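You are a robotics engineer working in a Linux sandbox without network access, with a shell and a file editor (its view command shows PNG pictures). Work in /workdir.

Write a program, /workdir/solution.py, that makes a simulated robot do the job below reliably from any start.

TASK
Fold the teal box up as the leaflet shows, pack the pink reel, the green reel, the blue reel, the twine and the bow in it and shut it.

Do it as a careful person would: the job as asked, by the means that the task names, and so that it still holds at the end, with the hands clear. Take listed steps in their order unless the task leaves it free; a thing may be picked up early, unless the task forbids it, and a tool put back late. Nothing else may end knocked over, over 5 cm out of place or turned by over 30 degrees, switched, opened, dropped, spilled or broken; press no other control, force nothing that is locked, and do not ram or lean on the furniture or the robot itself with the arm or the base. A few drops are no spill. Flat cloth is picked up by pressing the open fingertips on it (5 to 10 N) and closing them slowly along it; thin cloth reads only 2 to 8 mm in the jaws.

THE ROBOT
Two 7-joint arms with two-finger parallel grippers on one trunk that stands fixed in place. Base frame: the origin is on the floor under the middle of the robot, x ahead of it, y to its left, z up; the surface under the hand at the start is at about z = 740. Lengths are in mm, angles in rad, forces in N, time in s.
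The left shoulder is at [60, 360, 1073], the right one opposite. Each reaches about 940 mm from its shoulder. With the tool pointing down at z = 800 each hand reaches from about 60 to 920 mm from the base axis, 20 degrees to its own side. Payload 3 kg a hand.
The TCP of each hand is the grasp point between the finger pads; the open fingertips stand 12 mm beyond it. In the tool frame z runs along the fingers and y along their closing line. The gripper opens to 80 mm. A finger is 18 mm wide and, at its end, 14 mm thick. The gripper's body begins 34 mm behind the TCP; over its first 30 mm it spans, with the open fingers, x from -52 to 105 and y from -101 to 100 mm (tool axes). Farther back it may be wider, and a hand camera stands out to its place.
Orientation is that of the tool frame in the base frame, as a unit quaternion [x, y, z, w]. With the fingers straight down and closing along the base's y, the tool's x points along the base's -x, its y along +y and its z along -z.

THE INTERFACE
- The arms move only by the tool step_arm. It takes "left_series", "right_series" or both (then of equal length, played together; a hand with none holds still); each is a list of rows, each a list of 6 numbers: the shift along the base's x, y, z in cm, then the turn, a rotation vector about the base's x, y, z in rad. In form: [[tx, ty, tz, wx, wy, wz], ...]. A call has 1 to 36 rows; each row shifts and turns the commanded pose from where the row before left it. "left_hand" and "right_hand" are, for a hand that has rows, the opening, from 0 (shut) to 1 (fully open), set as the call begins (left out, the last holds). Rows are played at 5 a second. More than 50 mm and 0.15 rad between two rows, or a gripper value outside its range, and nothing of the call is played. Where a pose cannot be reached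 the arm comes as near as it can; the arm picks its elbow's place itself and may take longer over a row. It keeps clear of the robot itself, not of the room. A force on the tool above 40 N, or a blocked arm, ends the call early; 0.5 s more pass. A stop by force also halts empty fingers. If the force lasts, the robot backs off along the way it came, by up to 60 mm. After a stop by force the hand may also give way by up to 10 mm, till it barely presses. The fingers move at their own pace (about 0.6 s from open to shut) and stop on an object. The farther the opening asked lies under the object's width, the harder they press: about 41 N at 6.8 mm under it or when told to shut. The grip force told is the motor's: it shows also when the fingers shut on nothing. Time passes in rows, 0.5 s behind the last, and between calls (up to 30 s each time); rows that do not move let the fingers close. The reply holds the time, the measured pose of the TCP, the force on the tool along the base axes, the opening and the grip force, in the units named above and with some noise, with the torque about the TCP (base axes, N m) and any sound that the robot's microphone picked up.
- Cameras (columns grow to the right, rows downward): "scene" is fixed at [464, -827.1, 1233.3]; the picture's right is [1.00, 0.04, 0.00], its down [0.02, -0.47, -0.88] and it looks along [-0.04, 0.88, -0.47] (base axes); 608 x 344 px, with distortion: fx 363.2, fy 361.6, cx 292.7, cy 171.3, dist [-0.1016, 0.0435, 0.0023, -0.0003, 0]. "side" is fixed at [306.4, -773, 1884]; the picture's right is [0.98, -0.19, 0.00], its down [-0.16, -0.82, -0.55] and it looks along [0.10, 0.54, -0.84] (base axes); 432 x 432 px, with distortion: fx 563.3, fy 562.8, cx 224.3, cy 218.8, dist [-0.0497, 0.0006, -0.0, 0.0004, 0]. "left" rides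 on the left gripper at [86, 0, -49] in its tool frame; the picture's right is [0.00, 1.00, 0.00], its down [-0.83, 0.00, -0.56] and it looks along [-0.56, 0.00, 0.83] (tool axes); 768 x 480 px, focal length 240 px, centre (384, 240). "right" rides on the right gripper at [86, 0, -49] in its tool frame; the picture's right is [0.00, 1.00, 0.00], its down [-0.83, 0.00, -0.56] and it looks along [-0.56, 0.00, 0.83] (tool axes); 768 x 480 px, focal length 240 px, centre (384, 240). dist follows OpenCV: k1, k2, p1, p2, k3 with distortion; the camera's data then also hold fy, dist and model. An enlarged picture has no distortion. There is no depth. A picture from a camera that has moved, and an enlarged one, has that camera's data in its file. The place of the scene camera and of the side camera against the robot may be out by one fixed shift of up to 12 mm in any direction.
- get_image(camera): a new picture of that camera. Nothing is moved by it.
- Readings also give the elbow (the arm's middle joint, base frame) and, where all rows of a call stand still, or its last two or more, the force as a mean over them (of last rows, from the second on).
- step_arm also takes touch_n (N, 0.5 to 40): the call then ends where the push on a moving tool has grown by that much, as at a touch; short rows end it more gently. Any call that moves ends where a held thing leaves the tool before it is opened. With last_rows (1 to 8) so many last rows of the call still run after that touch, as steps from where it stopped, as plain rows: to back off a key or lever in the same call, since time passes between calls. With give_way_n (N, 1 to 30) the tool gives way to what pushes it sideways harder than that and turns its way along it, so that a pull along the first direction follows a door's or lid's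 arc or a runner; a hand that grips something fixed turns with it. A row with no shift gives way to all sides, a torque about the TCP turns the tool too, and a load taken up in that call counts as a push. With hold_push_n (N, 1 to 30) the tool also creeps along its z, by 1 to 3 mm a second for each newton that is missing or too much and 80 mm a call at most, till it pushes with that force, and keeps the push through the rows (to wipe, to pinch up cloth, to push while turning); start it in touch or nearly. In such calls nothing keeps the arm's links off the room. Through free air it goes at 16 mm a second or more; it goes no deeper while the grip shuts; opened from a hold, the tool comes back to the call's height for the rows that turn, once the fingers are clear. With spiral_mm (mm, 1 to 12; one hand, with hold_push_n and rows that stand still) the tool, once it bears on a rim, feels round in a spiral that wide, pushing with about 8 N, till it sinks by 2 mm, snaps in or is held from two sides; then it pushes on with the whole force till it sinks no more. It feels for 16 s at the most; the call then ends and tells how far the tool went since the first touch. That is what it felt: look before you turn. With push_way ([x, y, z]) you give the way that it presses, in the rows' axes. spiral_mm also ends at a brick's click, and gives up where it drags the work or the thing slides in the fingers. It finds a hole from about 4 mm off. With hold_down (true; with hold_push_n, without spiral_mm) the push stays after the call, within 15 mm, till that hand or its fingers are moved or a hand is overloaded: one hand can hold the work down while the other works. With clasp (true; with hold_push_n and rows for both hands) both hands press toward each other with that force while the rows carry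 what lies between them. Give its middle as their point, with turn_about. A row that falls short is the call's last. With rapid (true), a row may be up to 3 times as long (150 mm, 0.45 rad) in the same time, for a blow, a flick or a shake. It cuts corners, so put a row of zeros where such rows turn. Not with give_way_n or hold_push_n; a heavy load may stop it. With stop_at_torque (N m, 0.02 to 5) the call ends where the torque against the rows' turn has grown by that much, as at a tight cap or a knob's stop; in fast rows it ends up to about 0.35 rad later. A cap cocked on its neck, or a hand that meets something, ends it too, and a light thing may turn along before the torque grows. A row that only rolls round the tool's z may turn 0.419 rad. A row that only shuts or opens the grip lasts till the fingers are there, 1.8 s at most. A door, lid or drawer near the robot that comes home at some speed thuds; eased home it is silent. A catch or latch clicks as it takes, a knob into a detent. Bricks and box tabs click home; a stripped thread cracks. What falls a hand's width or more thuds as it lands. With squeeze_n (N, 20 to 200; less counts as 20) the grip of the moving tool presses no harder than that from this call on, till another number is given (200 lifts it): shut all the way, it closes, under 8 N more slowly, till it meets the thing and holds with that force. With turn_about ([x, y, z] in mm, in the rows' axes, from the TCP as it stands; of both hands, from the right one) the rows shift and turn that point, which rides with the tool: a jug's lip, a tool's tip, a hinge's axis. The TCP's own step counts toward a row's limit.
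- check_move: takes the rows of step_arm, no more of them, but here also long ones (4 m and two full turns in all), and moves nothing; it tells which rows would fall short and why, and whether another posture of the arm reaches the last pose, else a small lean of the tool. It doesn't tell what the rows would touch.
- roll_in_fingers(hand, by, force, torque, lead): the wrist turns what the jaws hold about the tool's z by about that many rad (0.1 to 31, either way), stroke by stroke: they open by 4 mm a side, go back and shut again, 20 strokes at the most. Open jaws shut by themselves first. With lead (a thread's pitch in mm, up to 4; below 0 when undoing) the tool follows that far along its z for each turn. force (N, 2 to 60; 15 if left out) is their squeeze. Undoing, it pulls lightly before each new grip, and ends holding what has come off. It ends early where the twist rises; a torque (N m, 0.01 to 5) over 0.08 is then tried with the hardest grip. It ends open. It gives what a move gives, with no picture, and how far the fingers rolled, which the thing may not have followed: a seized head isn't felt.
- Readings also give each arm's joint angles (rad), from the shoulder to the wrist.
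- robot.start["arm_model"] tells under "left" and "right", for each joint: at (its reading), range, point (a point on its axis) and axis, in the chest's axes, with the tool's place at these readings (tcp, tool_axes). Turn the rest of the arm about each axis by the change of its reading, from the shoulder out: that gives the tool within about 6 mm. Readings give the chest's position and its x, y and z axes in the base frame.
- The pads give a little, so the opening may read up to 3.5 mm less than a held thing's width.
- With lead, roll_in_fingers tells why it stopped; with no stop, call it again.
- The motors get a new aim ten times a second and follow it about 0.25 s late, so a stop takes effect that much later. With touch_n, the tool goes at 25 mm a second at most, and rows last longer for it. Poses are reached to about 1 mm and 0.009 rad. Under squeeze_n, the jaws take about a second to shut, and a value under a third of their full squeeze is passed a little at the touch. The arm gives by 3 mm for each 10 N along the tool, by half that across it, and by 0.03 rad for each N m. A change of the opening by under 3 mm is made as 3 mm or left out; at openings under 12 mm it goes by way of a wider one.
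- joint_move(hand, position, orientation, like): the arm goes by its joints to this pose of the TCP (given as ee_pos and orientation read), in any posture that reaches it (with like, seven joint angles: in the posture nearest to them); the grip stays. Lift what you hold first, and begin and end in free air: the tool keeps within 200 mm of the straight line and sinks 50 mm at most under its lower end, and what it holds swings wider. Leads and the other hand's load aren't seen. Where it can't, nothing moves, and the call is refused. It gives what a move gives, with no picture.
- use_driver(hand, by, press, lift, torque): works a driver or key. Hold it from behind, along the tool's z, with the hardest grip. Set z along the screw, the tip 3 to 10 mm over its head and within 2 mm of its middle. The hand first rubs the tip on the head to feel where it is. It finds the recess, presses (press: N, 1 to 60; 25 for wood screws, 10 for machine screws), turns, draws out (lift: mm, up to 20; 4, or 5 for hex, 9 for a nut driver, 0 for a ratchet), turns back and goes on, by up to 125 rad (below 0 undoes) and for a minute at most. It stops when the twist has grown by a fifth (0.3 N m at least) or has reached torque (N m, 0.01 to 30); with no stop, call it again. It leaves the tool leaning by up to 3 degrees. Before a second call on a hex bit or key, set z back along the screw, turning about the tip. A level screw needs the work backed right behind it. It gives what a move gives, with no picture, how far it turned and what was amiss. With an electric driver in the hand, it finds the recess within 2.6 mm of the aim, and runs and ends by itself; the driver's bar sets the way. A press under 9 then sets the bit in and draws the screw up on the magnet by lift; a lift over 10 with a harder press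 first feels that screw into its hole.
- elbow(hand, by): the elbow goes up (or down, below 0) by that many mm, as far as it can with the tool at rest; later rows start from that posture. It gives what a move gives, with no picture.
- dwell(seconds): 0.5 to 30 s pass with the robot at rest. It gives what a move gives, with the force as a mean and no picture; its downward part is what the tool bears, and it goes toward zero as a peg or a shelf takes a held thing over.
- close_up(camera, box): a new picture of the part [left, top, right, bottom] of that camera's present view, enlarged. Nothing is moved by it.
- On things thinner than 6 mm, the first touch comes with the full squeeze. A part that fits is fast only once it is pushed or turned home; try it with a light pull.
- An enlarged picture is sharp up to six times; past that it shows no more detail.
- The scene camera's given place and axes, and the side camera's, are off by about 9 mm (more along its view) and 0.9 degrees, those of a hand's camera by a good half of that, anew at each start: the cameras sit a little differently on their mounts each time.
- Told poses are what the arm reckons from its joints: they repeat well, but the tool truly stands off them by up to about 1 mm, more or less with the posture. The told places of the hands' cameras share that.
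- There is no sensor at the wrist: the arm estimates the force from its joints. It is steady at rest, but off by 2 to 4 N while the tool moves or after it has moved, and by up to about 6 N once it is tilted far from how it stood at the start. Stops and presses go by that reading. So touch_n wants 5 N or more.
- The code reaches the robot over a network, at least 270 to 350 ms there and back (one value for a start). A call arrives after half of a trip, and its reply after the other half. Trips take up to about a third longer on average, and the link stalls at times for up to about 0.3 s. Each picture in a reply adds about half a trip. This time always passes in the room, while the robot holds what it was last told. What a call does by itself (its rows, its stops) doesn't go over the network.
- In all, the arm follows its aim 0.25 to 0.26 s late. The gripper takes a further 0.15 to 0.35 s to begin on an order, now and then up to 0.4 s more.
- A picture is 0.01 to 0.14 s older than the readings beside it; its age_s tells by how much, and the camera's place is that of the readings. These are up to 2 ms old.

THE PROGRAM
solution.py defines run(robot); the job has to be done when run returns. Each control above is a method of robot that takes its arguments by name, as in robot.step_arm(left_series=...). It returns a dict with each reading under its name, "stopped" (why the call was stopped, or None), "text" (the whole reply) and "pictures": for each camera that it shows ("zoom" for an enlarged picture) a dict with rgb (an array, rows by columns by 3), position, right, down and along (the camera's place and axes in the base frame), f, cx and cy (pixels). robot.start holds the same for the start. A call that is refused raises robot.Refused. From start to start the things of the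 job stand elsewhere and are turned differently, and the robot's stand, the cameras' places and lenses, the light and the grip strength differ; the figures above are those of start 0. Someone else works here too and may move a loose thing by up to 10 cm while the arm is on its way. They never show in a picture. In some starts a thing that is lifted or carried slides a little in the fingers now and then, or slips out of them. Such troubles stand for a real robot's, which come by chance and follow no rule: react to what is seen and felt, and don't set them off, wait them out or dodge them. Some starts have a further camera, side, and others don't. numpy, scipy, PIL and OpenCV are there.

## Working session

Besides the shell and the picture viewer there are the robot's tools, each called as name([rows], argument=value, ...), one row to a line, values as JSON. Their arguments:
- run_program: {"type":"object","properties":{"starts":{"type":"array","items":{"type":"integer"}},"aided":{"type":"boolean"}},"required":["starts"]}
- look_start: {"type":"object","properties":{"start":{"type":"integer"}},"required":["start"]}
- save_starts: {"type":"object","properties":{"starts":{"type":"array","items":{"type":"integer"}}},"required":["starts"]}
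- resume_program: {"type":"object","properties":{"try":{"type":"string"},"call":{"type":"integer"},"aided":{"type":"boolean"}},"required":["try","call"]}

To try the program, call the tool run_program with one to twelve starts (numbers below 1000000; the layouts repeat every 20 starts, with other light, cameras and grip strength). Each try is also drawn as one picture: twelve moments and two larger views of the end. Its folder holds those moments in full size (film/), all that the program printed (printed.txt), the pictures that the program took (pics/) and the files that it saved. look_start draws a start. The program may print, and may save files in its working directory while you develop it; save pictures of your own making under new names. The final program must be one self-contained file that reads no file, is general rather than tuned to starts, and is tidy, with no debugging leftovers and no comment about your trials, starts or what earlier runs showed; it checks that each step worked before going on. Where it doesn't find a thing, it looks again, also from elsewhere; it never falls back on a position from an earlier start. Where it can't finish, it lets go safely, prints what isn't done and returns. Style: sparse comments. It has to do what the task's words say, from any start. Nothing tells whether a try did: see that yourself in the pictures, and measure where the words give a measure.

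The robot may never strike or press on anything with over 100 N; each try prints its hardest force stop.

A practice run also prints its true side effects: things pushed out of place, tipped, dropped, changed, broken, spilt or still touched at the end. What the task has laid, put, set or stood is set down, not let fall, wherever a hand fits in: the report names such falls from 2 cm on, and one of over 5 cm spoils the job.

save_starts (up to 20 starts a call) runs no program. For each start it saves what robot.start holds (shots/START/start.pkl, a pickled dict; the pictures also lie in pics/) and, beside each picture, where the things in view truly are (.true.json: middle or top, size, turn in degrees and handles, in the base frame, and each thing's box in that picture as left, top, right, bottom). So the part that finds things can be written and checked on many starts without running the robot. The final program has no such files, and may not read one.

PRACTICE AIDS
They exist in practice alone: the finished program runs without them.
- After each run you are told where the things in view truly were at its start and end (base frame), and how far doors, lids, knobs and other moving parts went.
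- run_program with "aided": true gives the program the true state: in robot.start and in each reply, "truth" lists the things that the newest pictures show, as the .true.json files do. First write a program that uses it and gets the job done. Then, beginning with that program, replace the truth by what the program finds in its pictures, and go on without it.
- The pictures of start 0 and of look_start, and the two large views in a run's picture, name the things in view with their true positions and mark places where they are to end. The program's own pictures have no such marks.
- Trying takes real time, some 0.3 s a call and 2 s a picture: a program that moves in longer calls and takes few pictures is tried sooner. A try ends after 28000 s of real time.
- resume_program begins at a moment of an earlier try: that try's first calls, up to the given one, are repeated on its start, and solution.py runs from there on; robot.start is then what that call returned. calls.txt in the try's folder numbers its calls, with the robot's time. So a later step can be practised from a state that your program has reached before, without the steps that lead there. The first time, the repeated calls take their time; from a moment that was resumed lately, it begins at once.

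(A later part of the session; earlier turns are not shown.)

View /workdir/runs/002_start0/pics/001_zoom.png

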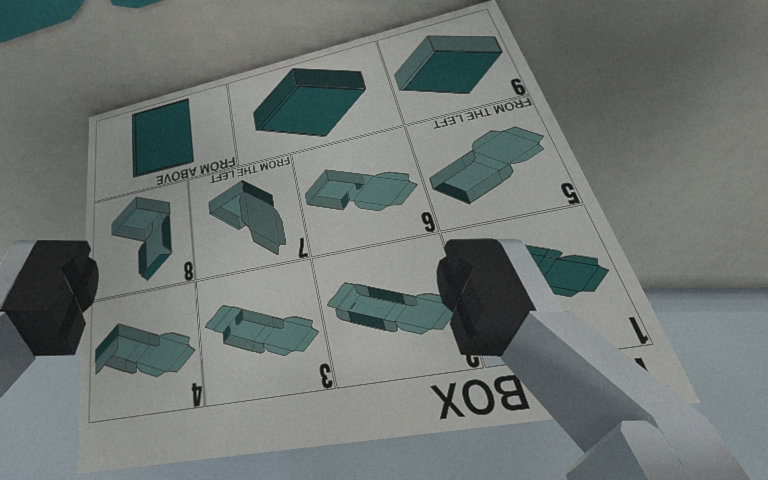

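View /workdir/runs/002_start0/pics/003_zoom.png

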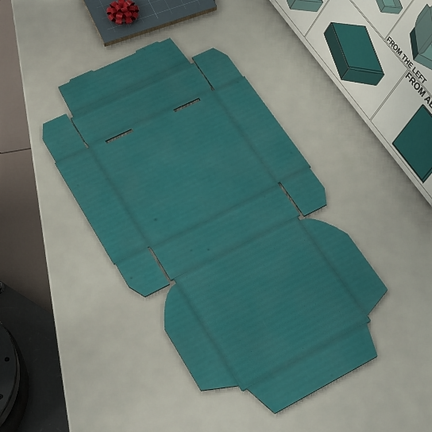

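```bash
cd /workdir; cat > solution.py <<'E'
import numpy as np, json
from PIL import Image
def run(robot):
    r=robot.step_arm(right_series=[[0,0.5,0,0,-0.1,0]]*6)
    print(r['text']); print(r.keys(), r['pictures'].keys())
    r=robot.get_image(camera='right')
    print(r['text'])
    r=robot.close_up(camera='right',box=[200,30,600,280])
    r=robot.close_up(camera='right',box=[200,30,400,155])
    r=robot.close_up(camera='right',box=[400,30,600,155])
    r=robot.close_up(camera='right',box=[200,155,400,280])
    r=robot.close_up(camera='right',box=[400,155,600,280])
    r=robot.step_arm(right_series=[[-0.5,-1.2,0,0,0.1,0]]*12)
    print(r['text'])
    r=robot.get_image(camera='right')
E
```

```text
(no output)
```

run_program(starts=[0])

```text
start 0: the program ran to its end; ended at 9 s after 9 calls; force stops 0; side effects: none; picture: runs/003_start0/film.png
truly, at the start (base frame, mm): teal box middle [425.0, -58.0, 741.0], turned -162.0 degrees; pink reel middle [356.0, 350.0, 757.0], turned -168.0 degrees; teal box inside top [425.0, -59.0, 743.0], turned -162.0 degrees; green reel middle [443.0, 326.0, 757.0], turned -168.0 degrees; blue reel middle [373.0, 268.0, 757.0], turned -168.0 degrees; twine middle [460.0, 243.0, 757.0], turned -168.0 degrees; bow middle [391.0, 186.0, 757.0], turned -168.0 degrees; teal box left side middle [529.0, -23.0, 741.0], turned to 0.0 degrees (shut 90.0, open 0.0); box leaflet middle [735.0, 32.0, 873.0], turned -72.0 degrees; teal box left front ear middle [495.0, 79.0, 741.0], turned to -0.0 degrees (shut 90.0, open 0.0); teal box left back ear middle [562.0, -123.0, 741.0], turned to 0.0 degrees (shut 90.0, open 0.0); teal box front wall middle [392.0, 42.0, 741.0], turned to -0.0 degrees (shut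 90.0, open 0.0); teal box wall top middle [383.0, 68.0, 741.0], turned to -0.0 degrees (shut 90.0, open 0.0); teal box back wall middle [458.0, -158.0, 741.0], turned to -0.0 degrees (shut 90.0, open 0.0); teal box inner wall middle [375.0, 93.0, 741.0], turned to 0.0 degrees (shut 90.0, open 0.0); gift wrap work board middle [412.0, 276.0, 744.0], turned -168.0 degrees
truly, at the end (base frame, mm): teal box middle [425.0, -58.0, 741.0], turned -162.0 degrees; pink reel middle [356.0, 350.0, 757.0], turned -168.0 degrees; teal box inside top [425.0, -59.0, 743.0], turned -162.0 degrees; green reel middle [443.0, 326.0, 757.0], turned -168.0 degrees; blue reel middle [373.0, 268.0, 757.0], turned -168.0 degrees; twine middle [460.0, 243.0, 757.0], turned -168.0 degrees; bow middle [391.0, 186.0, 757.0], turned -168.0 degrees; teal box back wall middle [458.0, -158.0, 741.0], turned to -0.0 degrees (shut 90.0, open 0.0); teal box left back ear middle [562.0, -123.0, 741.0], turned to 0.0 degrees (shut 90.0, open 0.0); teal box left side middle [529.0, -23.0, 741.0], turned to 0.0 degrees (shut 90.0, open 0.0); teal box right back ear middle [353.0, -192.0, 741.0], turned to 0.0 degrees (shut 90.0, open 0.0); teal box right side middle [320.0, -92.0, 741.0], turned to 0.0 degrees (shut 90.0, open 0.0); teal box lid middle [489.0, -253.0, 741.0], turned to 0.0 degrees (shut 90.0, open 0.0); teal box left lid wing middle [585.0, -224.0, 741.0], turned to 0.0 degrees (shut 90.0, open 0.0); teal box front wall middle [392.0, 42.0, 741.0], turned to -0.0 degrees (shut 90.0, open 0.0); gift wrap work board middle [412.0, 276.0, 744.0], turned -168.0 degrees
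truly, parts that move: teal box left side turns from 90 (shut) to 0 (open) degrees: 0 at the start, 0 to 0 on the way, 0 at the end; teal box left front ear turns from 90 (shut) to 0 (open) degrees: -0 at the start, -0 to -0 on the way, -0 at the end; teal box left back ear turns from 90 (shut) to 0 (open) degrees: 0 at the start, 0 to 0 on the way, 0 at the end; teal box front wall turns from 90 (shut) to 0 (open) degrees: -0 at the start, -0 to -0 on the way, -0 at the end; teal box wall top turns from 90 (shut) to 0 (open) degrees: -0 at the start, -0 to -0 on the way, -0 at the end; teal box back wall turns from 90 (shut) to 0 (open) degrees: -0 at the start, -0 to -0 on the way, -0 at the end; teal box inner wall turns from 90 (shut) to 0 (open) degrees: 0 at the start, 0 to 0 on the way, 0 at the end; teal box right back ear turns from 90 (shut) to 0 (open) degrees: 0 at the start, 0 to 0 on the way, 0 at the end
time: 1.9
left_ee_pos: [380.5, 421.4, 1079.0]
left_orientation: [0.0, 1.0, 0.0, 0.0]
left_force: [0.6, 0.4, -0.2]
left_torque: [-0.03, -0.07, 0.0]
left_grip_width: 80.0
left_gripper_force: 0.1
left_joint angles: [-0.185, -0.719, -0.003, 2.705, -0.003, 1.157, -0.185]
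left_elbow: [-84.2, 333.0, 1365.0]
right_ee_pos: [513.5, 27.6, 1062.8]
right_orientation: [0.001, 0.955, 0.0, 0.295]
right_force: [0.3, -1.8, -0.5]
right_torque: [0.14, -0.18, 0.02]
right_grip_width: 80.0
right_gripper_force: 0.0
right_joint angles: [0.63, 0.005, 0.127, 2.217, -0.759, 0.599, 1.33]
right_elbow: [121.0, -301.8, 1389.1]
right joints allow a turn about the tool's z of: [0.698, -4.887]
chest position: [0.0, 0.0, 1073.0]
chest axes: [[1.0, 0.0, 0.0], [0.0, 1.0, 0.0001], [0.0, -0.0001, 1.0]]
dict_keys(['stopped', 'text', 'time', 'left_ee_pos', 'left_orientation', 'left_force', 'left_torque', 'left_grip_width', 'left_gripper_force', 'left_joint angles', 'left_elbow', 'right_ee_pos', 'right_orientation', 'right_force', 'right_torque', 'right_grip_width', 'right_gripper_force', 'right_joint angles', 'right_elbow', "right joints allow a turn about the tool's z of", 'chest position', 'chest axes', 'pictures']) dict_keys([])
taken
time: 7.9
left_ee_pos: [380.6, 421.7, 1078.9]
left_orientation: [0.0, 1.0, 0.0, 0.0]
left_force: [-0.2, -0.5, 0.6]
left_torque: [0.12, -0.19, 0.19]
left_grip_width: 80.0
left_gripper_force: 0.1
left_joint angles: [-0.185, -0.721, -0.003, 2.705, -0.003, 1.155, -0.185]
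left_elbow: [-84.2, 333.0, 1365.0]
right_ee_pos: [453.1, -116.2, 1062.6]
right_orientation: [-0.001, 0.955, 0.002, -0.296]
right_force: [1.0, 1.4, -1.0]
right_torque: [0.03, -0.22, 0.16]
right_grip_width: 80.0
right_gripper_force: 0.0
right_joint angles: [0.485, 0.087, -0.044, 1.955, 0.25, 1.649, 0.386]
right_elbow: [159.0, -312.1, 1381.0]
right joints allow a turn about the tool's z of: [1.571, -4.014]
chest position: [0.1, 0.4, 1073.0]
chest axes: [[1.0, -0.0001, -0.0001], [0.0001, 1.0, -0.0003], [0.0001, 0.0003, 1.0]]
```

```bash
cd /workdir; ls runs/003_start0/pics; cat > rect.py <<'E'
import cv2, json, numpy as np
def load(f):
    c=json.load(open(f.replace('.png','.json'))); c['rgb']=cv2.imread(f); return c
def proj(c,P):
    d=P-np.array(c['position'])
    x=d@np.array(c['right']);y=d@np.array(c['down']);z=d@np.array(c['along'])
    return np.stack([c['cx']+c['f']*x/z,c['cy']+c['f']*y/z],-1),z
def rect(c,o,u,v,w,h,s):
    g=np.mgrid[0:h,0:w].astype(float)
    P=o+g[1][...,None]*u/s+g[0][...,None]*v/s
    p,z=proj(c,P)
    return cv2.remap(c['rgb'],p[...,0].astype('f'),p[...,1].astype('f'),cv2.INTER_CUBIC)
E
python3 -c "
import cv2
im=cv2.imread('runs/003_start0/pics/002_zoom.png'); cv2.imwrite('pics/leaf.png',cv2.resize(im[::-1,::-1],None,fx=1.5,fy=1.5,interpolation=cv2.INTER_CUBIC))
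"
```

```text
000_left.json
000_left.png
000_right.json
000_right.png
000_scene.json
000_scene.png
000_side.json
000_side.png
002_right.json
002_right.png
003_zoom.json
003_zoom.png
004_zoom.json
004_zoom.png
005_zoom.json
005_zoom.png
006_zoom.json
006_zoom.png
007_zoom.json
007_zoom.png
010_right.json
010_right.png[ WARN:0@0.014] global loadsave.cpp:275 findDecoder imread_('runs/003_start0/pics/002_zoom.png'): can't open/read file: check file path/integrity
Traceback (most recent call last):
  File "<string>", line 3, in <module>
    im=cv2.imread('runs/003_start0/pics/002_zoom.png'); cv2.imwrite('pics/leaf.png',cv2.resize(im[::-1,::-1],None,fx=1.5,fy=1.5,interpolation=cv2.INTER_CUBIC))
                                                                                               ~~^^^^^^^^^^^
TypeError: 'NoneType' object is not subscriptable
```

```bash
cd /workdir; python3 -c "
import cv2
im=cv2.imread('runs/003_start0/pics/003_zoom.png'); cv2.imwrite('pics/leaf.png',cv2.resize(im[::-1,::-1],None,fx=1.7,fy=1.7,interpolation=cv2.INTER_CUBIC))
"
```

```text
(no output)
```

View /workdir/pics/leaf.png

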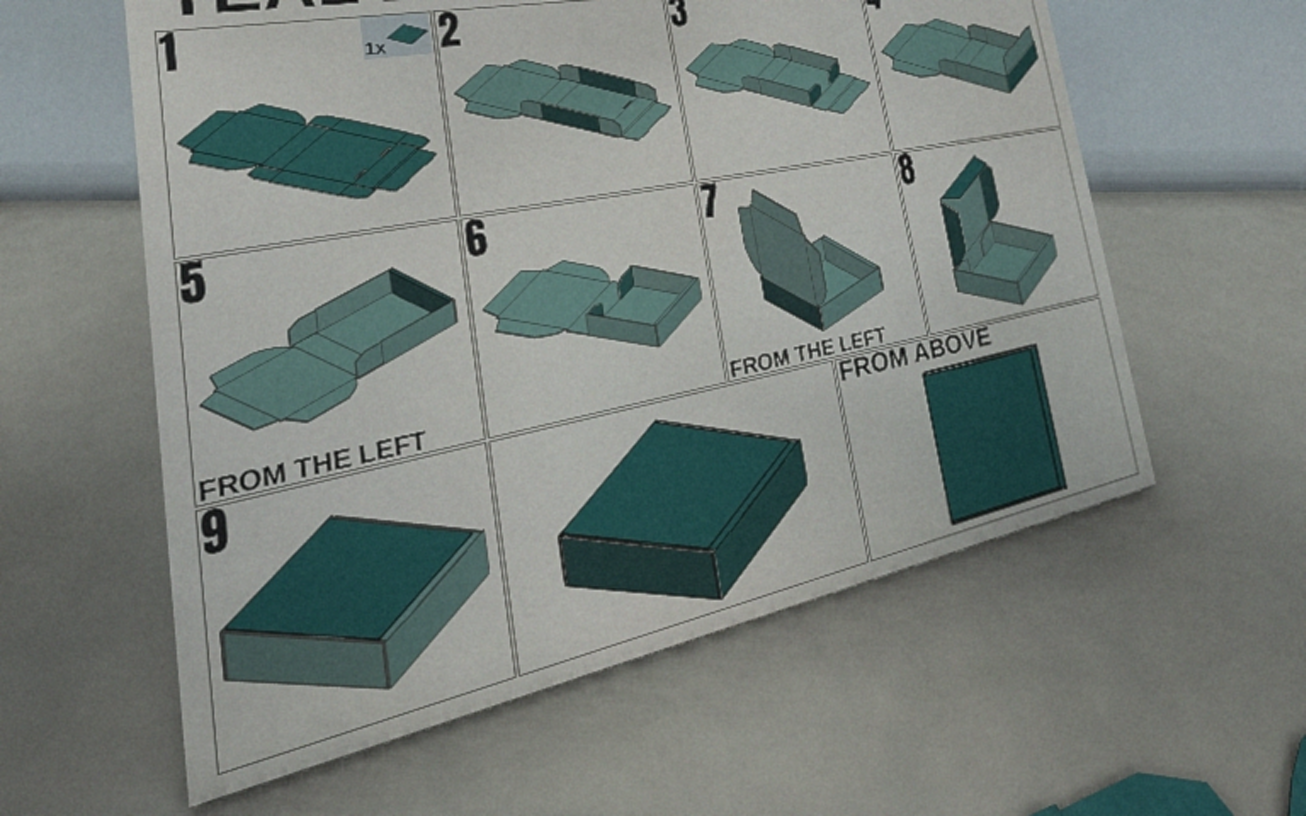

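View /workdir/runs/003_start0/pics/010_right.png

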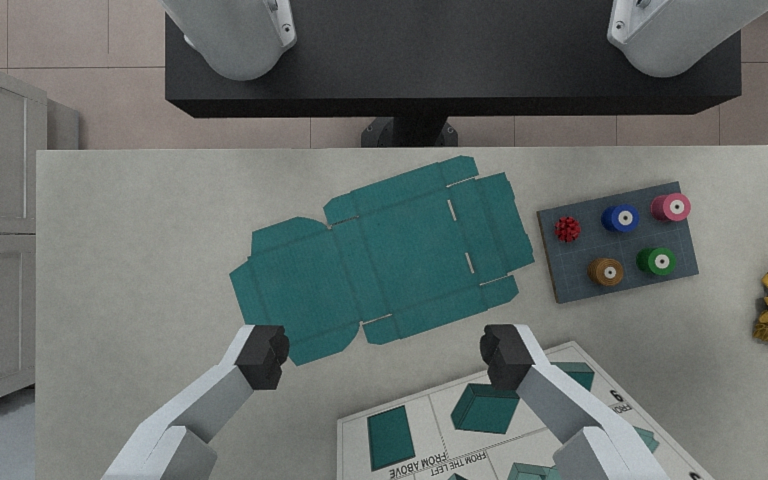

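```bash
cd /workdir; cat > geo.py <<'E'
import json,glob,numpy as np,collections
D=collections.defaultdict(lambda: collections.defaultdict(list))
for s in range(20):
    T={}
    for f in glob.glob(f'shots/{s}/pics/*.true.json'):
        for t in json.load(open(f))['things']: T[t['name']]=t
    b=T['teal box']; a=np.radians(b['yaw']); R=np.array([[np.cos(a),np.sin(a),0],[-np.sin(a),np.cos(a),0],[0,0,1]]); c=np.array(b['centre']); c[2]=740
    for n,t in T.items():
        if n.startswith('teal'):
            for k in ('centre','top','pivot'):
                if k in t: D[n][k].append(R@(np.array(t[k])-c))
            if 'handles' in t: D[n]['h'].append(R@(np.array(t['handles'][0])-c))
            if 'axis' in t: D[n]['axis'].append(R@(np.array(t['axis'])))
            if 'shut_open' in t: D[n]['so'].append(t['shut_open'])
for n in D:
    print(n,{k:np.mean(v,0).round(1).tolist() for k,v in D[n].items()},len(list(D[n].values())[0]))
E
python3 geo.py
cat > solution.py <<'E'
import numpy as np, json
from PIL import Image
def run(robot):
    r=robot.step_arm(right_series=[[-1.0,-1.0,-1.6,0,0.1,0]]*6)
    r=robot.step_arm(right_series=[[0,0,0,0,0,0]]*2)
    r=robot.get_image(camera='right')
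    for b in ([130,60,370,210],[330,60,570,210],[130,190,370,340],[330,190,570,340]):
        r=robot.close_up(camera='right',box=b)
    r=robot.step_arm(right_series=[[0.6,-2.5,0,0,0,0]]*6)
    r=robot.step_arm(right_series=[[0,0,0,0,0,0]]*2)
    r=robot.get_image(camera='right')
    r=robot.close_up(camera='right',box=[200,110,520,310])
E
```

```text
teal box {'centre': [0.0, 0.0, 1.0]} 20
teal box inside {'top': [0.0, 1.7, 3.0]} 20
teal box left side {'centre': [-110.1, -0.1, 1.0], 'pivot': [-86.6, -0.1, 1.0], 'axis': [-0.0, 1.0, 0.0], 'so': [90.0, 0.0]} 20
teal box left front ear {'centre': [-109.9, -107.2, 1.0], 'pivot': [-110.6, -78.2, 1.0], 'h': [-100.3, -130.2, 1.0], 'axis': [-1.0, 0.0, 0.0], 'so': [90.0, 0.0]} 18
teal box left back ear {'centre': [-110.1, 104.6, 1.0], 'pivot': [-110.9, 78.0, 1.0], 'h': [-100.7, 124.7, 1.0], 'axis': [1.0, 0.0, 0.0], 'so': [90.0, 0.0]} 16
teal box front wall {'centre': [-0.0, -105.3, 1.0], 'pivot': [0.2, -81.5, 1.0], 'axis': [-1.0, -0.0, 0.0], 'so': [90.0, 0.0]} 19
teal box wall top {'centre': [0.1, -132.2, 1.0], 'pivot': [0.3, -128.5, 1.0], 'axis': [-1.0, -0.0, 0.0], 'so': [90.0, 0.0]} 16
teal box back wall {'centre': [0.1, 105.2, 1.0], 'pivot': [0.0, 81.7, 1.0], 'axis': [1.0, -0.0, 0.0], 'so': [90.0, 0.0]} 17
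teal box inner wall {'centre': [0.2, -158.7, 1.0], 'pivot': [0.2, -135.6, 1.0], 'h': [0.2, -173.6, 1.0], 'axis': [-1.0, -0.0, 0.0], 'so': [90.0, 0.0]} 13
teal box right side {'centre': [110.1, 0.2, 1.0], 'pivot': [86.3, 0.1, 1.0], 'axis': [0.0, -1.0, 0.0], 'so': [90.0, 0.0]} 11
teal box lid {'centre': [-0.3, 205.5, 1.0], 'pivot': [-0.1, 128.9, 1.0], 'axis': [1.0, 0.0, 0.0], 'so': [90.0, 0.0]} 4
teal box left lid wing {'centre': [-100.3, 208.3, 1.0], 'pivot': [-82.6, 205.1, 1.0], 'h': [-113.0, 219.1, 1.0], 'axis': [0.0, 1.0, 0.0], 'so': [90.0, 0.0]} 2
teal box right back ear {'centre': [109.8, 104.4, 1.0], 'pivot': [110.6, 78.3, 1.0], 'h': [105.6, 124.8, 1.0], 'axis': [1.0, 0.0, 0.0], 'so': [90.0, 0.0]} 6
teal box right front ear {'centre': [110.2, -107.2, 1.0], 'pivot': [110.8, -77.9, 1.0], 'h': [106.0, -130.2, 1.0], 'axis': [-1.0, -0.0, 0.0], 'so': [90.0, 0.0]} 6
```

run_program(starts=[0])

```text
start 0: the program ran to its end; ended at 10 s after 11 calls; force stops 0; side effects: none; picture: runs/004_start0/film.png
truly, at the start (base frame, mm): teal box middle [425.0, -58.0, 741.0], turned -162.0 degrees; pink reel middle [356.0, 350.0, 757.0], turned -168.0 degrees; teal box inside top [425.0, -59.0, 743.0], turned -162.0 degrees; green reel middle [443.0, 326.0, 757.0], turned -168.0 degrees; blue reel middle [373.0, 268.0, 757.0], turned -168.0 degrees; twine middle [460.0, 243.0, 757.0], turned -168.0 degrees; bow middle [391.0, 186.0, 757.0], turned -168.0 degrees; teal box left side middle [529.0, -23.0, 741.0], turned to 0.0 degrees (shut 90.0, open 0.0); box leaflet middle [735.0, 32.0, 873.0], turned -72.0 degrees; teal box left front ear middle [495.0, 79.0, 741.0], turned to -0.0 degrees (shut 90.0, open 0.0); teal box left back ear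 middle [562.0, -123.0, 741.0], turned to 0.0 degrees (shut 90.0, open 0.0); teal box front wall middle [392.0, 42.0, 741.0], turned to -0.0 degrees (shut 90.0, open 0.0); teal box wall top middle [383.0, 68.0, 741.0], turned to -0.0 degrees (shut 90.0, open 0.0); teal box back wall middle [458.0, -158.0, 741.0], turned to -0.0 degrees (shut 90.0, open 0.0); teal box inner wall middle [375.0, 93.0, 741.0], turned to 0.0 degrees (shut 90.0, open 0.0); gift wrap work board middle [412.0, 276.0, 744.0], turned -168.0 degrees
truly, at the end (base frame, mm): teal box middle [425.0, -58.0, 741.0], turned -162.0 degrees; pink reel middle [356.0, 350.0, 757.0], turned -168.0 degrees; teal box inside top [425.0, -59.0, 743.0], turned -162.0 degrees; green reel middle [443.0, 326.0, 757.0], turned -168.0 degrees; blue reel middle [373.0, 268.0, 757.0], turned -168.0 degrees; twine middle [460.0, 243.0, 757.0], turned -168.0 degrees; bow middle [391.0, 186.0, 757.0], turned -168.0 degrees; teal box lid middle [489.0, -253.0, 741.0], turned to 0.0 degrees (shut 90.0, open 0.0); teal box back wall middle [458.0, -158.0, 741.0], turned to -0.0 degrees (shut 90.0, open 0.0); teal box left lid wing middle [585.0, -224.0, 741.0], turned to 0.0 degrees (shut 90.0, open 0.0); teal box left back ear middle [562.0, -123.0, 741.0], turned to 0.0 degrees (shut 90.0, open 0.0); teal box right lid wing middle [395.0, -287.0, 741.0], turned to 0.0 degrees (shut 90.0, open 0.0); teal box lid flap middle [519.0, -343.0, 741.0], turned to 0.0 degrees (shut 90.0, open 0.0); teal box right back ear middle [353.0, -192.0, 741.0], turned to 0.0 degrees (shut 90.0, open 0.0); teal box left side middle [529.0, -23.0, 741.0], turned to 0.0 degrees (shut 90.0, open 0.0); teal box right side middle [320.0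, -92.0, 741.0], turned to 0.0 degrees (shut 90.0, open 0.0)
truly, parts that move: teal box left side turns from 90 (shut) to 0 (open) degrees: 0 at the start, 0 to 0 on the way, 0 at the end; teal box left front ear turns from 90 (shut) to 0 (open) degrees: -0 at the start, -0 to -0 on the way, -0 at the end; teal box left back ear turns from 90 (shut) to 0 (open) degrees: 0 at the start, 0 to 0 on the way, 0 at the end; teal box front wall turns from 90 (shut) to 0 (open) degrees: -0 at the start, -0 to -0 on the way, -0 at the end; teal box wall top turns from 90 (shut) to 0 (open) degrees: -0 at the start, -0 to -0 on the way, -0 at the end; teal box back wall turns from 90 (shut) to 0 (open) degrees: -0 at the start, -0 to -0 on the way, -0 at the end; teal box inner wall turns from 90 (shut) to 0 (open) degrees: 0 at the start, 0 to 0 on the way, 0 at the end; teal box right side turns from 90 (shut) to 0 (open) degrees: 0 at the start, 0 to 0 on the way, 0 at the end
```

```bash
cd /workdir; ls runs/004_start0/pics | grep png; cat > r1.py <<'E'
from rect import *
import glob
a=np.radians(-162); X=np.array([np.cos(a),np.sin(a),0]); Y=np.array([-np.sin(a),np.cos(a),0]); c=np.array([425,-58,743.])
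s=2.6
o=c-200*Y-150*X
W,H=int(540*s),int(300*s)
fs=sorted(glob.glob('runs/004_start0/pics/*zoom.png'))
out=None
for f in [fs[-1]]+fs[:-1]:
    cam=load(f); im=rect(cam,o,Y,X,W,H,s)
    m=cv2.erode((im.sum(2)>0).astype('u1'),np.ones((5,5)))>0
    if out is None: out=im.copy()
    else: out[m]=im[m]
out=np.clip(out*1.5,0,255).astype('u1')
for y in range(-200,341,20):
    cv2.line(out,(int((y+200)*s),0),(int((y+200)*s),10),(0,0,255),1); cv2.putText(out,str(y),(int((y+200)*s)-10,22),0,0.35,(0,0,255))
for x in range(-140,141,20):
    cv2.line(out,(0,int((x+150)*s)),(10,int((x+150)*s)),(0,0,255),1); cv2.putText(out,str(x),(12,int((x+150)*s)+3),0,0.35,(0,0,255))
cv2.imwrite('pics/blank.png',out)
E
python3 r1.py
```

```text
000_left.png
000_right.png
000_scene.png
000_side.png
003_right.png
004_zoom.png
005_zoom.png
006_zoom.png
007_zoom.png
011_right.png
012_zoom.png
```

View /workdir/pics/blank.png

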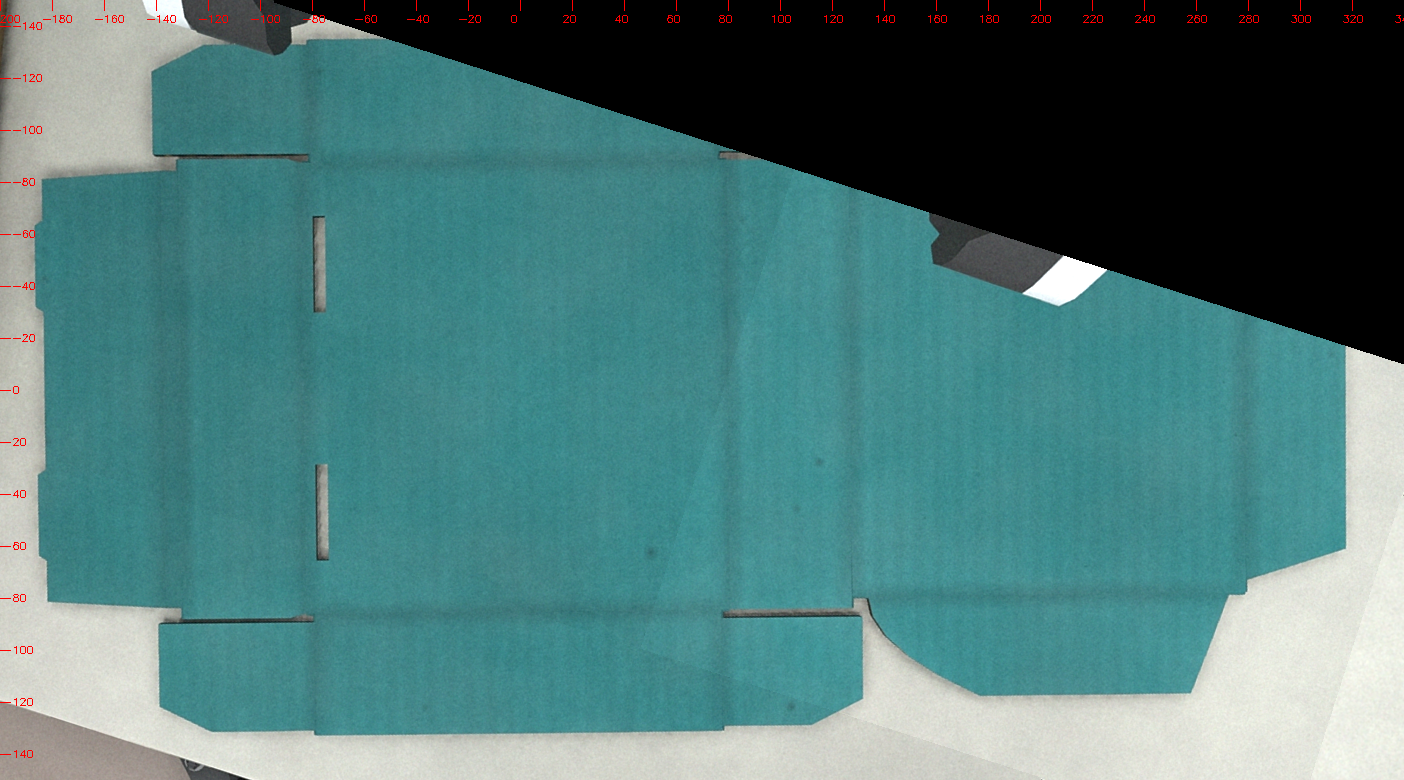

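```bash
cd /workdir; python3 -m pip list 2>/dev/null | head -40; which gcc g++
cat > lib.py <<'E'
import numpy as np, json, cv2
from scipy.spatial.transform import Rotation as Rot, Slerp
A=np.array
def unit(v): v=A(v,float); return v/np.linalg.norm(v)
def Rx(d): return Rot.from_euler('x',d,degrees=True).as_matrix()
def Ry(d): return Rot.from_euler('y',d,degrees=True).as_matrix()
def Rz(d): return Rot.from_euler('z',d,degrees=True).as_matrix()
def tool(z,x):
    z=unit(z); x=A(x,float); x=unit(x-z*(x@z)); return np.c_[x,np.cross(z,x),z]
class Rig:
    def __init__(s,robot):
        s.r=robot; s.last=robot.start; s.cmd={}; s.T={}; s.note(robot.start)
        for h in ('left','right'): s.cmd[h]=s.meas(h)
        s.o=np.zeros(3); s.R=np.eye(3)
        if 'teal box' in s.T: s.boxtruth()
    def note(s,r):
        for t in (r.get('truth') or []): s.T[t['name']]=t
    def boxtruth(s):
        b=s.T['teal box']; s.o=A([b['centre'][0],b['centre'][1],740.]); s.R=Rz(b['yaw'])
    def meas(s,h): return A(s.last[h+'_ee_pos'],float),Rot.from_quat(s.last[h+'_orientation']).as_matrix()
    def loc(s,h):
        p,R=s.meas(h); return s.R.T@(p-s.o),s.R.T@R
    def cloc(s,h):
        p,R=s.cmd[h]; return s.R.T@(p-s.o),s.R.T@R
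    def force(s,h): return s.R.T@A(s.last[h+'_force'])
    def path(s,h,way):
        """way: list of (p,R,nrows or None) in the box frame"""
        p0,R0=s.cmd[h]; out=[]
        for w in way:
            p1=s.o+s.R@A(w[0],float); R1=R0 if w[1] is None else s.R@w[1]
            rv=Rot.from_matrix(R1@R0.T).as_rotvec()
            n=max(1,int(np.ceil(np.linalg.norm(p1-p0)/40)),int(np.ceil(np.linalg.norm(rv)/0.13)))
            if len(w)>2 and w[2]: n=max(n,w[2])
            for k in range(1,n+1): out.append((p0+(p1-p0)*k/n,Rot.from_rotvec(rv*k/n).as_matrix()@R0))
            p0,R0=p1,R1
        return out
    def go(s,left=None,right=None,lg=None,rg=None,quiet=False,**kw):
        P={h:s.path(h,w) for h,w in (('left',left),('right',right)) if w}
        n=max(len(p) for p in P.values())
        for h in P: P[h]+= [P[h][-1]]*(n-len(P[h]))
        for i in range(0,n,36):
            a=dict(kw)
            for h in P:
                rows=[]; p0,R0=s.cmd[h]
                for p,R in P[h][i:i+36]:
                    rows.append([float(v) for v in np.r_[(p-p0)/10,Rot.from_matrix(R@R0.T).as_rotvec()]]); p0,R0=p,R
                a[h+'_series']=rows; s.cmd[h]=(p0,R0)
                g=lg if h=='left' else rg
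                if g is not None: a[h+'_hand']=g/80
            s.last=s.r.step_arm(**a)
            extra=[l for l in s.last['text'].split('\n') if not l.startswith(('time','left_','right_','chest','left joints','right joints'))]
            if not quiet or extra or s.last['stopped']: s.show(P,extra)
            if s.last['stopped']:
                for h in P: s.cmd[h]=s.meas(h)
                break
        return s.last
    def show(s,hs=('left','right'),extra=''):
        o=f"t{s.last['time']:.0f}"
        for h in hs:
            p,R=s.loc(h); pc,Rc=s.cloc(h)
            o+=f" {h[0].upper()} p{p.round(1).tolist()} e{(p-pc).round(1).tolist()} a{np.degrees(Rot.from_matrix(R@Rc.T).magnitude()):.1f} F{s.force(h).round(1).tolist()} g{s.last[h+'_grip_width']}"
        print(o,s.last['stopped'] or '',extra or '')
    def pix(s,cam,P):
        c=s.cams[cam]; d=s.o+s.R@A(P,float)-A(c['position'])
        return A([c['cx']+c['f']*(d@c['right'])/(d@c['along']),c['cy']+c['f']*(d@c['down'])/(d@c['along'])])
    def snap(s,cam='side',P=(0,0,20),half=170,say=True):
        if not hasattr(s,'cams'): s.cams={'side':dict(SIDE),'scene':dict(SCENE)}; s.cams.update({k:v for k,v in s.r.start.get('pictures',{}).items() if k in s.cams})
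        if cam in ('side','scene'):
            c=s.cams[cam]; u=s.pix(cam,P); w=half*c['f']/np.linalg.norm(s.o-A(c['position'])); hh=w*(1 if cam=='side' else 344/608)
            r=s.r.close_up(camera=cam,box=[int(max(0,u[0]-w)),int(max(0,u[1]-hh)),int(min(u[0]+w,432 if cam=='side' else 608)),int(min(u[1]+hh,432 if cam=='side' else 344))])
        else: r=s.r.get_image(camera=cam)
        s.note(r)
        if say and r.get('truth'):
            print('  ',cam,' '.join((f"{t['name'][9:].replace(' ','_')}={t['now']:.0f}" if 'now' in t else f"BOX{(s.R.T@(A(t['centre'])-s.o)).round(0).tolist()},{t['yaw']},{t['tilt']}") for t in r['truth'] if 'now' in t and t['name'].startswith('teal') or t['name']=='teal box'))
        return r
SCENE={"position": [464.0, -827.1, 1233.3], "right": [0.9991, 0.0431, 0.0], "down": [0.0204, -0.4733, -0.8807], "along": [-0.038, 0.8798, -0.4738], "f": 363.2, "cx": 292.7, "cy": 171.3}
SIDE={"position": [306.4, -773.0, 1884.0], "right": [0.9819, -0.1894, 0.0], "down": [-0.1584, -0.8214, -0.5479], "along": [0.1038, 0.538, -0.8365], "f": 563.3, "cx": 224.3, "cy": 218.8}
E
cat > mk.sh <<'E'
#!/bin/bash
cat lib.py "$@" > solution.py
E
chmod +x mk.sh
cat > e1.py <<'E'
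def run(robot):
    g=Rig(robot); g.o=np.zeros(3); g.R=np.eye(3)
    D=tool([0,0,-1],[-1,0,0])
    # left hand's camera looks level at the right hand
    z=[0,-np.cos(np.radians(34)),np.sin(np.radians(34))*1]
    g.go(left=[([450,200,960],tool([0,-np.cos(np.radians(34)),-np.sin(np.radians(34))],[0,0,-1]) if 0 else tool([0,-1,-0.1],[0,0,1]))],right=[([450,-20,950],D)])
    g.go(left=[([450,200,960],None,2)],right=[([450,-20,950],D,2)])
    robot.get_image(camera='left')
    robot.close_up(camera='left',box=[224,0,544,200])
    g.go(right=[([450,-20,950],Rz(-90)@D)],rg=0)
    g.go(left=[([450,200,960],None,2)],right=[([450,-20,950],None,2)])
    robot.close_up(camera='left',box=[224,0,544,200])
    robot.close_up(camera='left',box=[324,130,444,205])
    g.go(right=[([450,-20,950],None,6)],rg=80)
    robot.close_up(camera='left',box=[284,100,484,225])
    g.go(right=[([450,-20,950],D)],rg=0)
    g.go(left=[([450,200,960],None,2)],right=[([450,-20,950],None,2)])
    robot.close_up(camera='left',box=[324,130,444,205])
    robot.close_up(camera='right',box=[284,300,484,425])
E
./mk.sh e1.py
```

```text
which: no gcc in (/usr/local/sbin:/usr/local/bin:/usr/sbin:/usr/bin:/sbin:/bin)
which: no g++ in (/usr/local/sbin:/usr/local/bin:/usr/sbin:/usr/bin:/sbin:/bin)
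```

run_program(starts=[0])

```text
start 0: the program ran to its end; ended at 21 s after 14 calls; force stops 0; side effects: none; picture: runs/005_start0/film.png
truly, at the start (base frame, mm): teal box middle [425.0, -58.0, 741.0], turned -162.0 degrees; pink reel middle [356.0, 350.0, 757.0], turned -168.0 degrees; teal box inside top [425.0, -59.0, 743.0], turned -162.0 degrees; green reel middle [443.0, 326.0, 757.0], turned -168.0 degrees; blue reel middle [373.0, 268.0, 757.0], turned -168.0 degrees; twine middle [460.0, 243.0, 757.0], turned -168.0 degrees; bow middle [391.0, 186.0, 757.0], turned -168.0 degrees; teal box left side middle [529.0, -23.0, 741.0], turned to 0.0 degrees (shut 90.0, open 0.0); box leaflet middle [735.0, 32.0, 873.0], turned -72.0 degrees; teal box left front ear middle [495.0, 79.0, 741.0], turned to -0.0 degrees (shut 90.0, open 0.0); teal box left back ear middle [562.0, -123.0, 741.0], turned to 0.0 degrees (shut 90.0, open 0.0); teal box front wall middle [392.0, 42.0, 741.0], turned to -0.0 degrees (shut 90.0, open 0.0); teal box wall top middle [383.0, 68.0, 741.0], turned to -0.0 degrees (shut 90.0, open 0.0); teal box back wall middle [458.0, -158.0, 741.0], turned to -0.0 degrees (shut 90.0, open 0.0); teal box inner wall middle [375.0, 93.0, 741.0], turned to 0.0 degrees (shut 90.0, open 0.0); gift wrap work board middle [412.0, 276.0, 744.0], turned -168.0 degrees
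truly, at the end (base frame, mm): teal box middle [425.0, -58.0, 741.0], turned -162.0 degrees; pink reel middle [356.0, 350.0, 757.0], turned -168.0 degrees; teal box inside top [425.0, -59.0, 743.0], turned -162.0 degrees; green reel middle [443.0, 326.0, 757.0], turned -168.0 degrees; blue reel middle [373.0, 268.0, 757.0], turned -168.0 degrees; twine middle [460.0, 243.0, 757.0], turned -168.0 degrees; bow middle [391.0, 186.0, 757.0], turned -168.0 degrees; teal box left side middle [529.0, -23.0, 741.0], turned to 0.0 degrees (shut 90.0, open 0.0); teal box front wall middle [392.0, 42.0, 741.0], turned to -0.0 degrees (shut 90.0, open 0.0); gift wrap work board middle [412.0, 276.0, 744.0], turned -168.0 degrees; teal box left front ear middle [495.0, 79.0, 741.0], turned to -0.0 degrees (shut 90.0, open 0.0); teal box wall top middle [383.0, 68.0, 741.0], turned to -0.0 degrees (shut 90.0, open 0.0); teal box inner wall middle [375.0, 93.0, 741.0], turned to 0.0 degrees (shut 90.0, open 0.0); teal box back wall middle [458.0, -158.0, 741.0], turned to -0.0 degrees (shut 90.0, open 0.0); teal box right side middle [320.0, -92.0, 741.0], turned to 0.0 degrees (shut 90.0, open 0.0); teal box left back ear middle [562.0, -123.0, 741.0], turned to 0.0 degrees (shut 90.0, open 0.0)
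truly, parts that move: teal box left side turns from 90 (shut) to 0 (open) degrees: 0 at the start, 0 to 0 on the way, 0 at the end; teal box left front ear turns from 90 (shut) to 0 (open) degrees: -0 at the start, -0 to -0 on the way, -0 at the end; teal box left back ear turns from 90 (shut) to 0 (open) degrees: 0 at the start, 0 to 0 on the way, 0 at the end; teal box front wall turns from 90 (shut) to 0 (open) degrees: -0 at the start, -0 to -0 on the way, -0 at the end; teal box wall top turns from 90 (shut) to 0 (open) degrees: -0 at the start, -0 to -0 on the way, -0 at the end; teal box back wall turns from 90 (shut) to 0 (open) degrees: -0 at the start, -0 to -0 on the way, -0 at the end; teal box inner wall turns from 90 (shut) to 0 (open) degrees: 0 at the start, 0 to 0 on the way, 0 at the end; teal box right side turns from 90 (shut) to 0 (open) degrees: 0 at the start, 0 to 0 on the way, 0 at the end
t4 L p[449.9, 200.7, 960.3] e[-0.1, 0.7, 0.3] a0.3 F[-2.3, 0.1, -1.6] g80.0 R p[449.7, -20.3, 950.1] e[-0.3, -0.3, 0.1] a0.0 F[0.4, -0.9, -1.2] g80.0  
t5 L p[449.7, 201.1, 960.6] e[-0.3, 1.1, 0.6] a0.4 F[-2.4, 0.0, -1.9] g80.0 R p[449.7, -20.4, 950.1] e[-0.3, -0.4, 0.1] a0.0 F[0.4, -0.9, -1.2] g80.0  
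t10 R p[450.9, -20.3, 951.0] e[0.9, -0.3, 1.0] a0.2 F[1.6, -1.4, -2.0] g0.0  
t11 L p[449.6, 201.2, 960.5] e[-0.4, 1.2, 0.5] a0.3 F[-2.3, -1.2, -1.9] g80.0 R p[449.8, -20.1, 950.2] e[-0.2, -0.1, 0.2] a0.2 F[1.6, -0.2, -1.7] g0.0  
t15 R p[449.8, -20.1, 950.2] e[-0.2, -0.1, 0.2] a0.2 F[1.5, -0.1, -1.8] g79.6  
t19 R p[449.4, -19.9, 950.5] e[-0.6, 0.1, 0.5] a0.2 F[1.4, -0.4, 1.1] g0.0  
t20 L p[449.6, 201.1, 960.5] e[-0.4, 1.1, 0.5] a0.3 F[-1.2, -0.2, -1.0] g80.0 R p[449.5, -19.8, 950.4] e[-0.5, 0.2, 0.4] a0.2 F[1.6, -0.6, 1.2] g0.0
```

```bash
cd /workdir; cat > mont.py <<'E'
import sys,cv2,numpy as np,glob,os
# usage: mont.py run cols width [indices of non-start pics]
run=sorted(glob.glob('runs/*'))[-1] if sys.argv[1]=='L' else glob.glob(f'runs/{int(sys.argv[1]):03d}_*')[0]
cols=int(sys.argv[2]); w=int(sys.argv[3])
fs=[f for f in sorted(glob.glob(run+'/pics/*.png')) if not os.path.basename(f).startswith('000')]
if len(sys.argv)>4:
    sel=[]
    for a in sys.argv[4:]:
        if ':' in a:
            i,j=a.split(':'); sel+=fs[(int(i) if i else None):(int(j) if j else None)]
        else: sel.append(fs[int(a)])
    fs=sel
ims=[]
for f in fs:
    im=cv2.imread(f); im=cv2.resize(im,(w,int(im.shape[0]*w/im.shape[1])),interpolation=cv2.INTER_AREA)
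    im=np.clip(im*1.25,0,255).astype('u1')
    cv2.putText(im,os.path.basename(f)[:-4],(2,12),0,0.45,(0,0,255),1); ims.append(im)
rows=[]
for i in range(0,len(ims),cols):
    r=ims[i:i+cols]; h=max(x.shape[0] for x in r)
    r=[np.pad(x,((0,h-x.shape[0]),(0,0),(0,0))) for x in r]; r=np.hstack(r)
    rows.append(np.pad(r,((0,0),(0,cols*w-r.shape[1]),(0,0))))
cv2.imwrite('pics/m.png',np.vstack(rows)); print(run,len(fs))
E
python3 mont.py L 2 640
```

```text
runs/005_start0 7
```

View /workdir/pics/m.png

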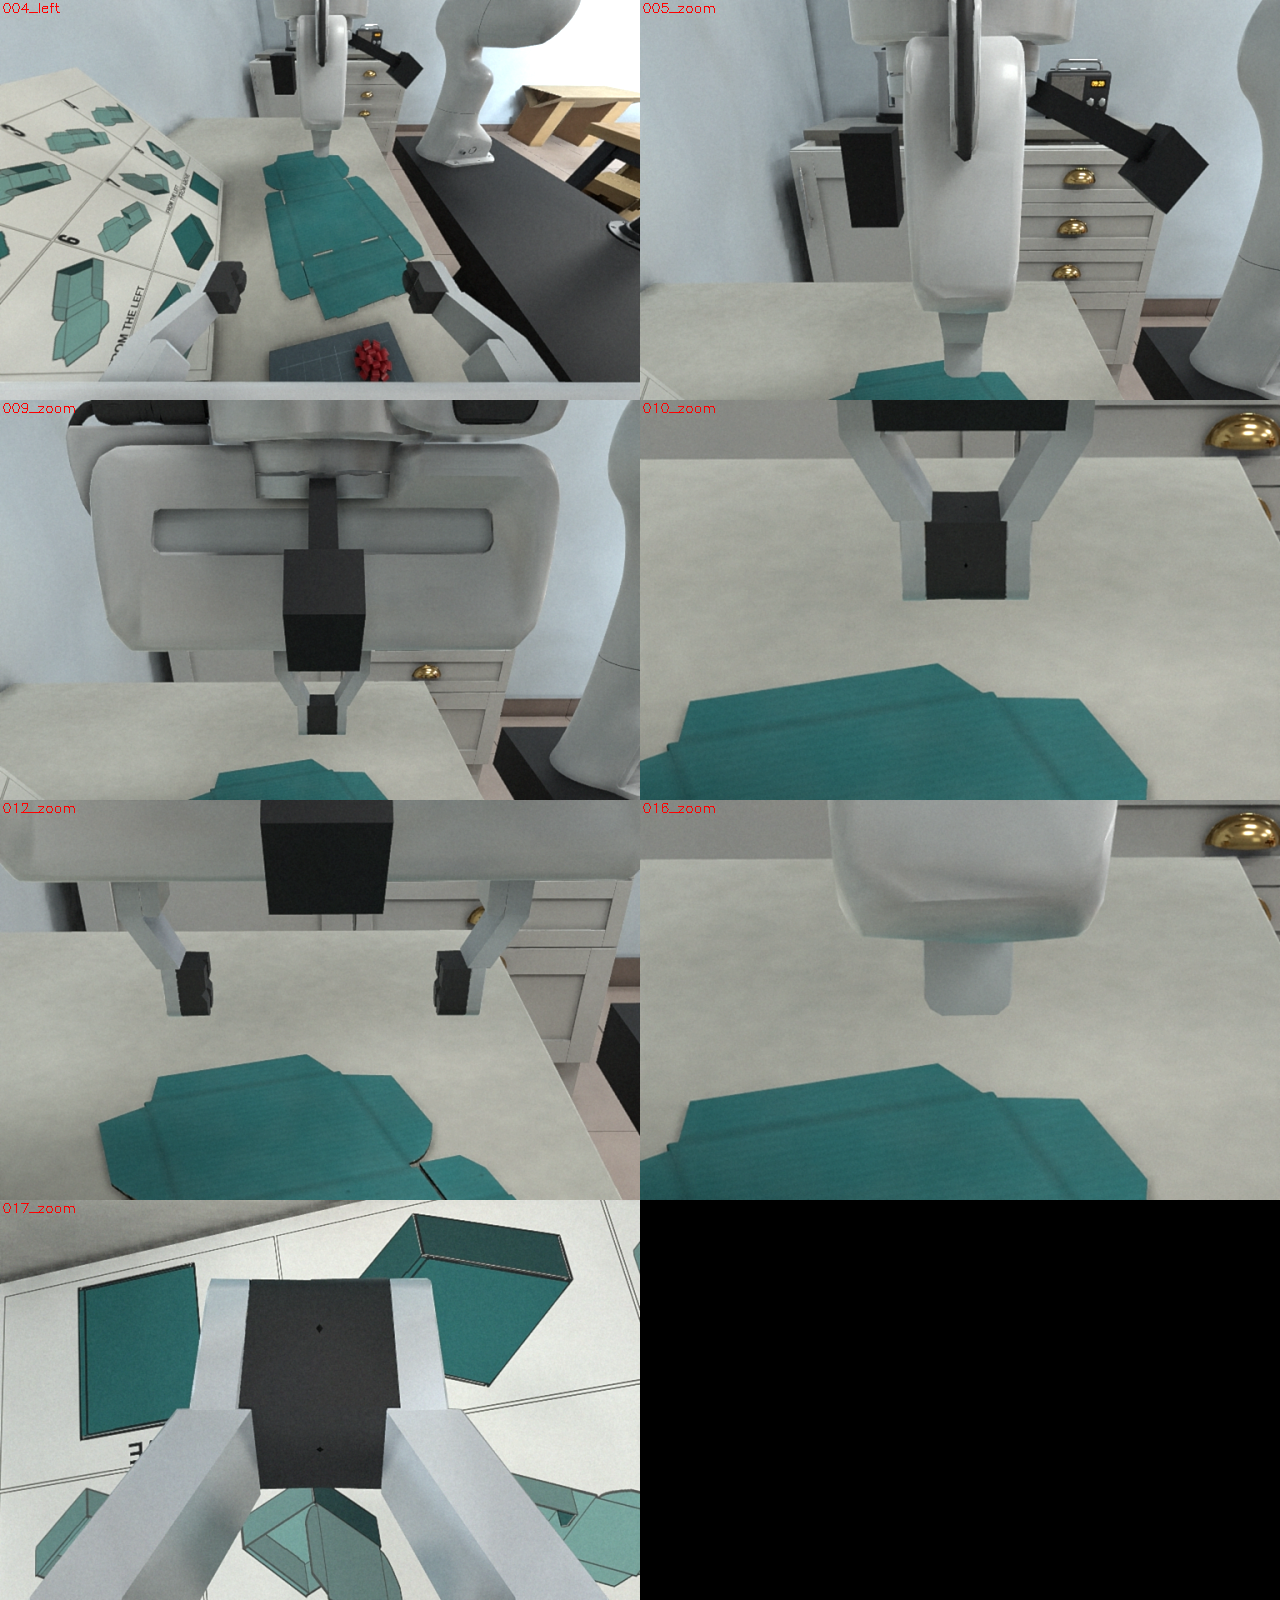

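```bash
cd /workdir
cat > e2.py <<'E'
def run(robot):
    g=Rig(robot)
    print(g.o,g.R[:,0])
    D=tool([0,0,-1],[1,0,0])
    HL=Rx(35)@tool([0,0,-1],[0,-1,0])
    HL=tool([0,np.sin(np.radians(35)),-np.cos(np.radians(35))],[0,-1,0])
    print('L z',HL[:,2])
    g.go(left=[([-20,-60,150],HL),([-20,-50,30],HL)],right=[([150,40,150],D),([150,40,30],D)],lg=0,rg=0)
    g.go(left=[([-20,-50,8],HL,6)],touch_n=6)
    g.go(left=[(g.loc('left')[0],HL,6)],hold_push_n=12,hold_down=True)
    g.go(right=[([150,40,20],D,2),([150,40,8],D,12)],touch_n=5)
    g.go(right=[([150,40,12.7],D,2)])
    g.snap()
    for x in (144,143,142,141,140):
        g.go(right=[([x,40,12.7],D,1),([x,40,12.7],D,2)])
    g.snap()
    g.go(right=[([140,40,17],D,3),([138,40,25],D,3)])
    g.snap()
    g.snap('right')
E
./mk.sh e2.py
```

```text
(no output)
```

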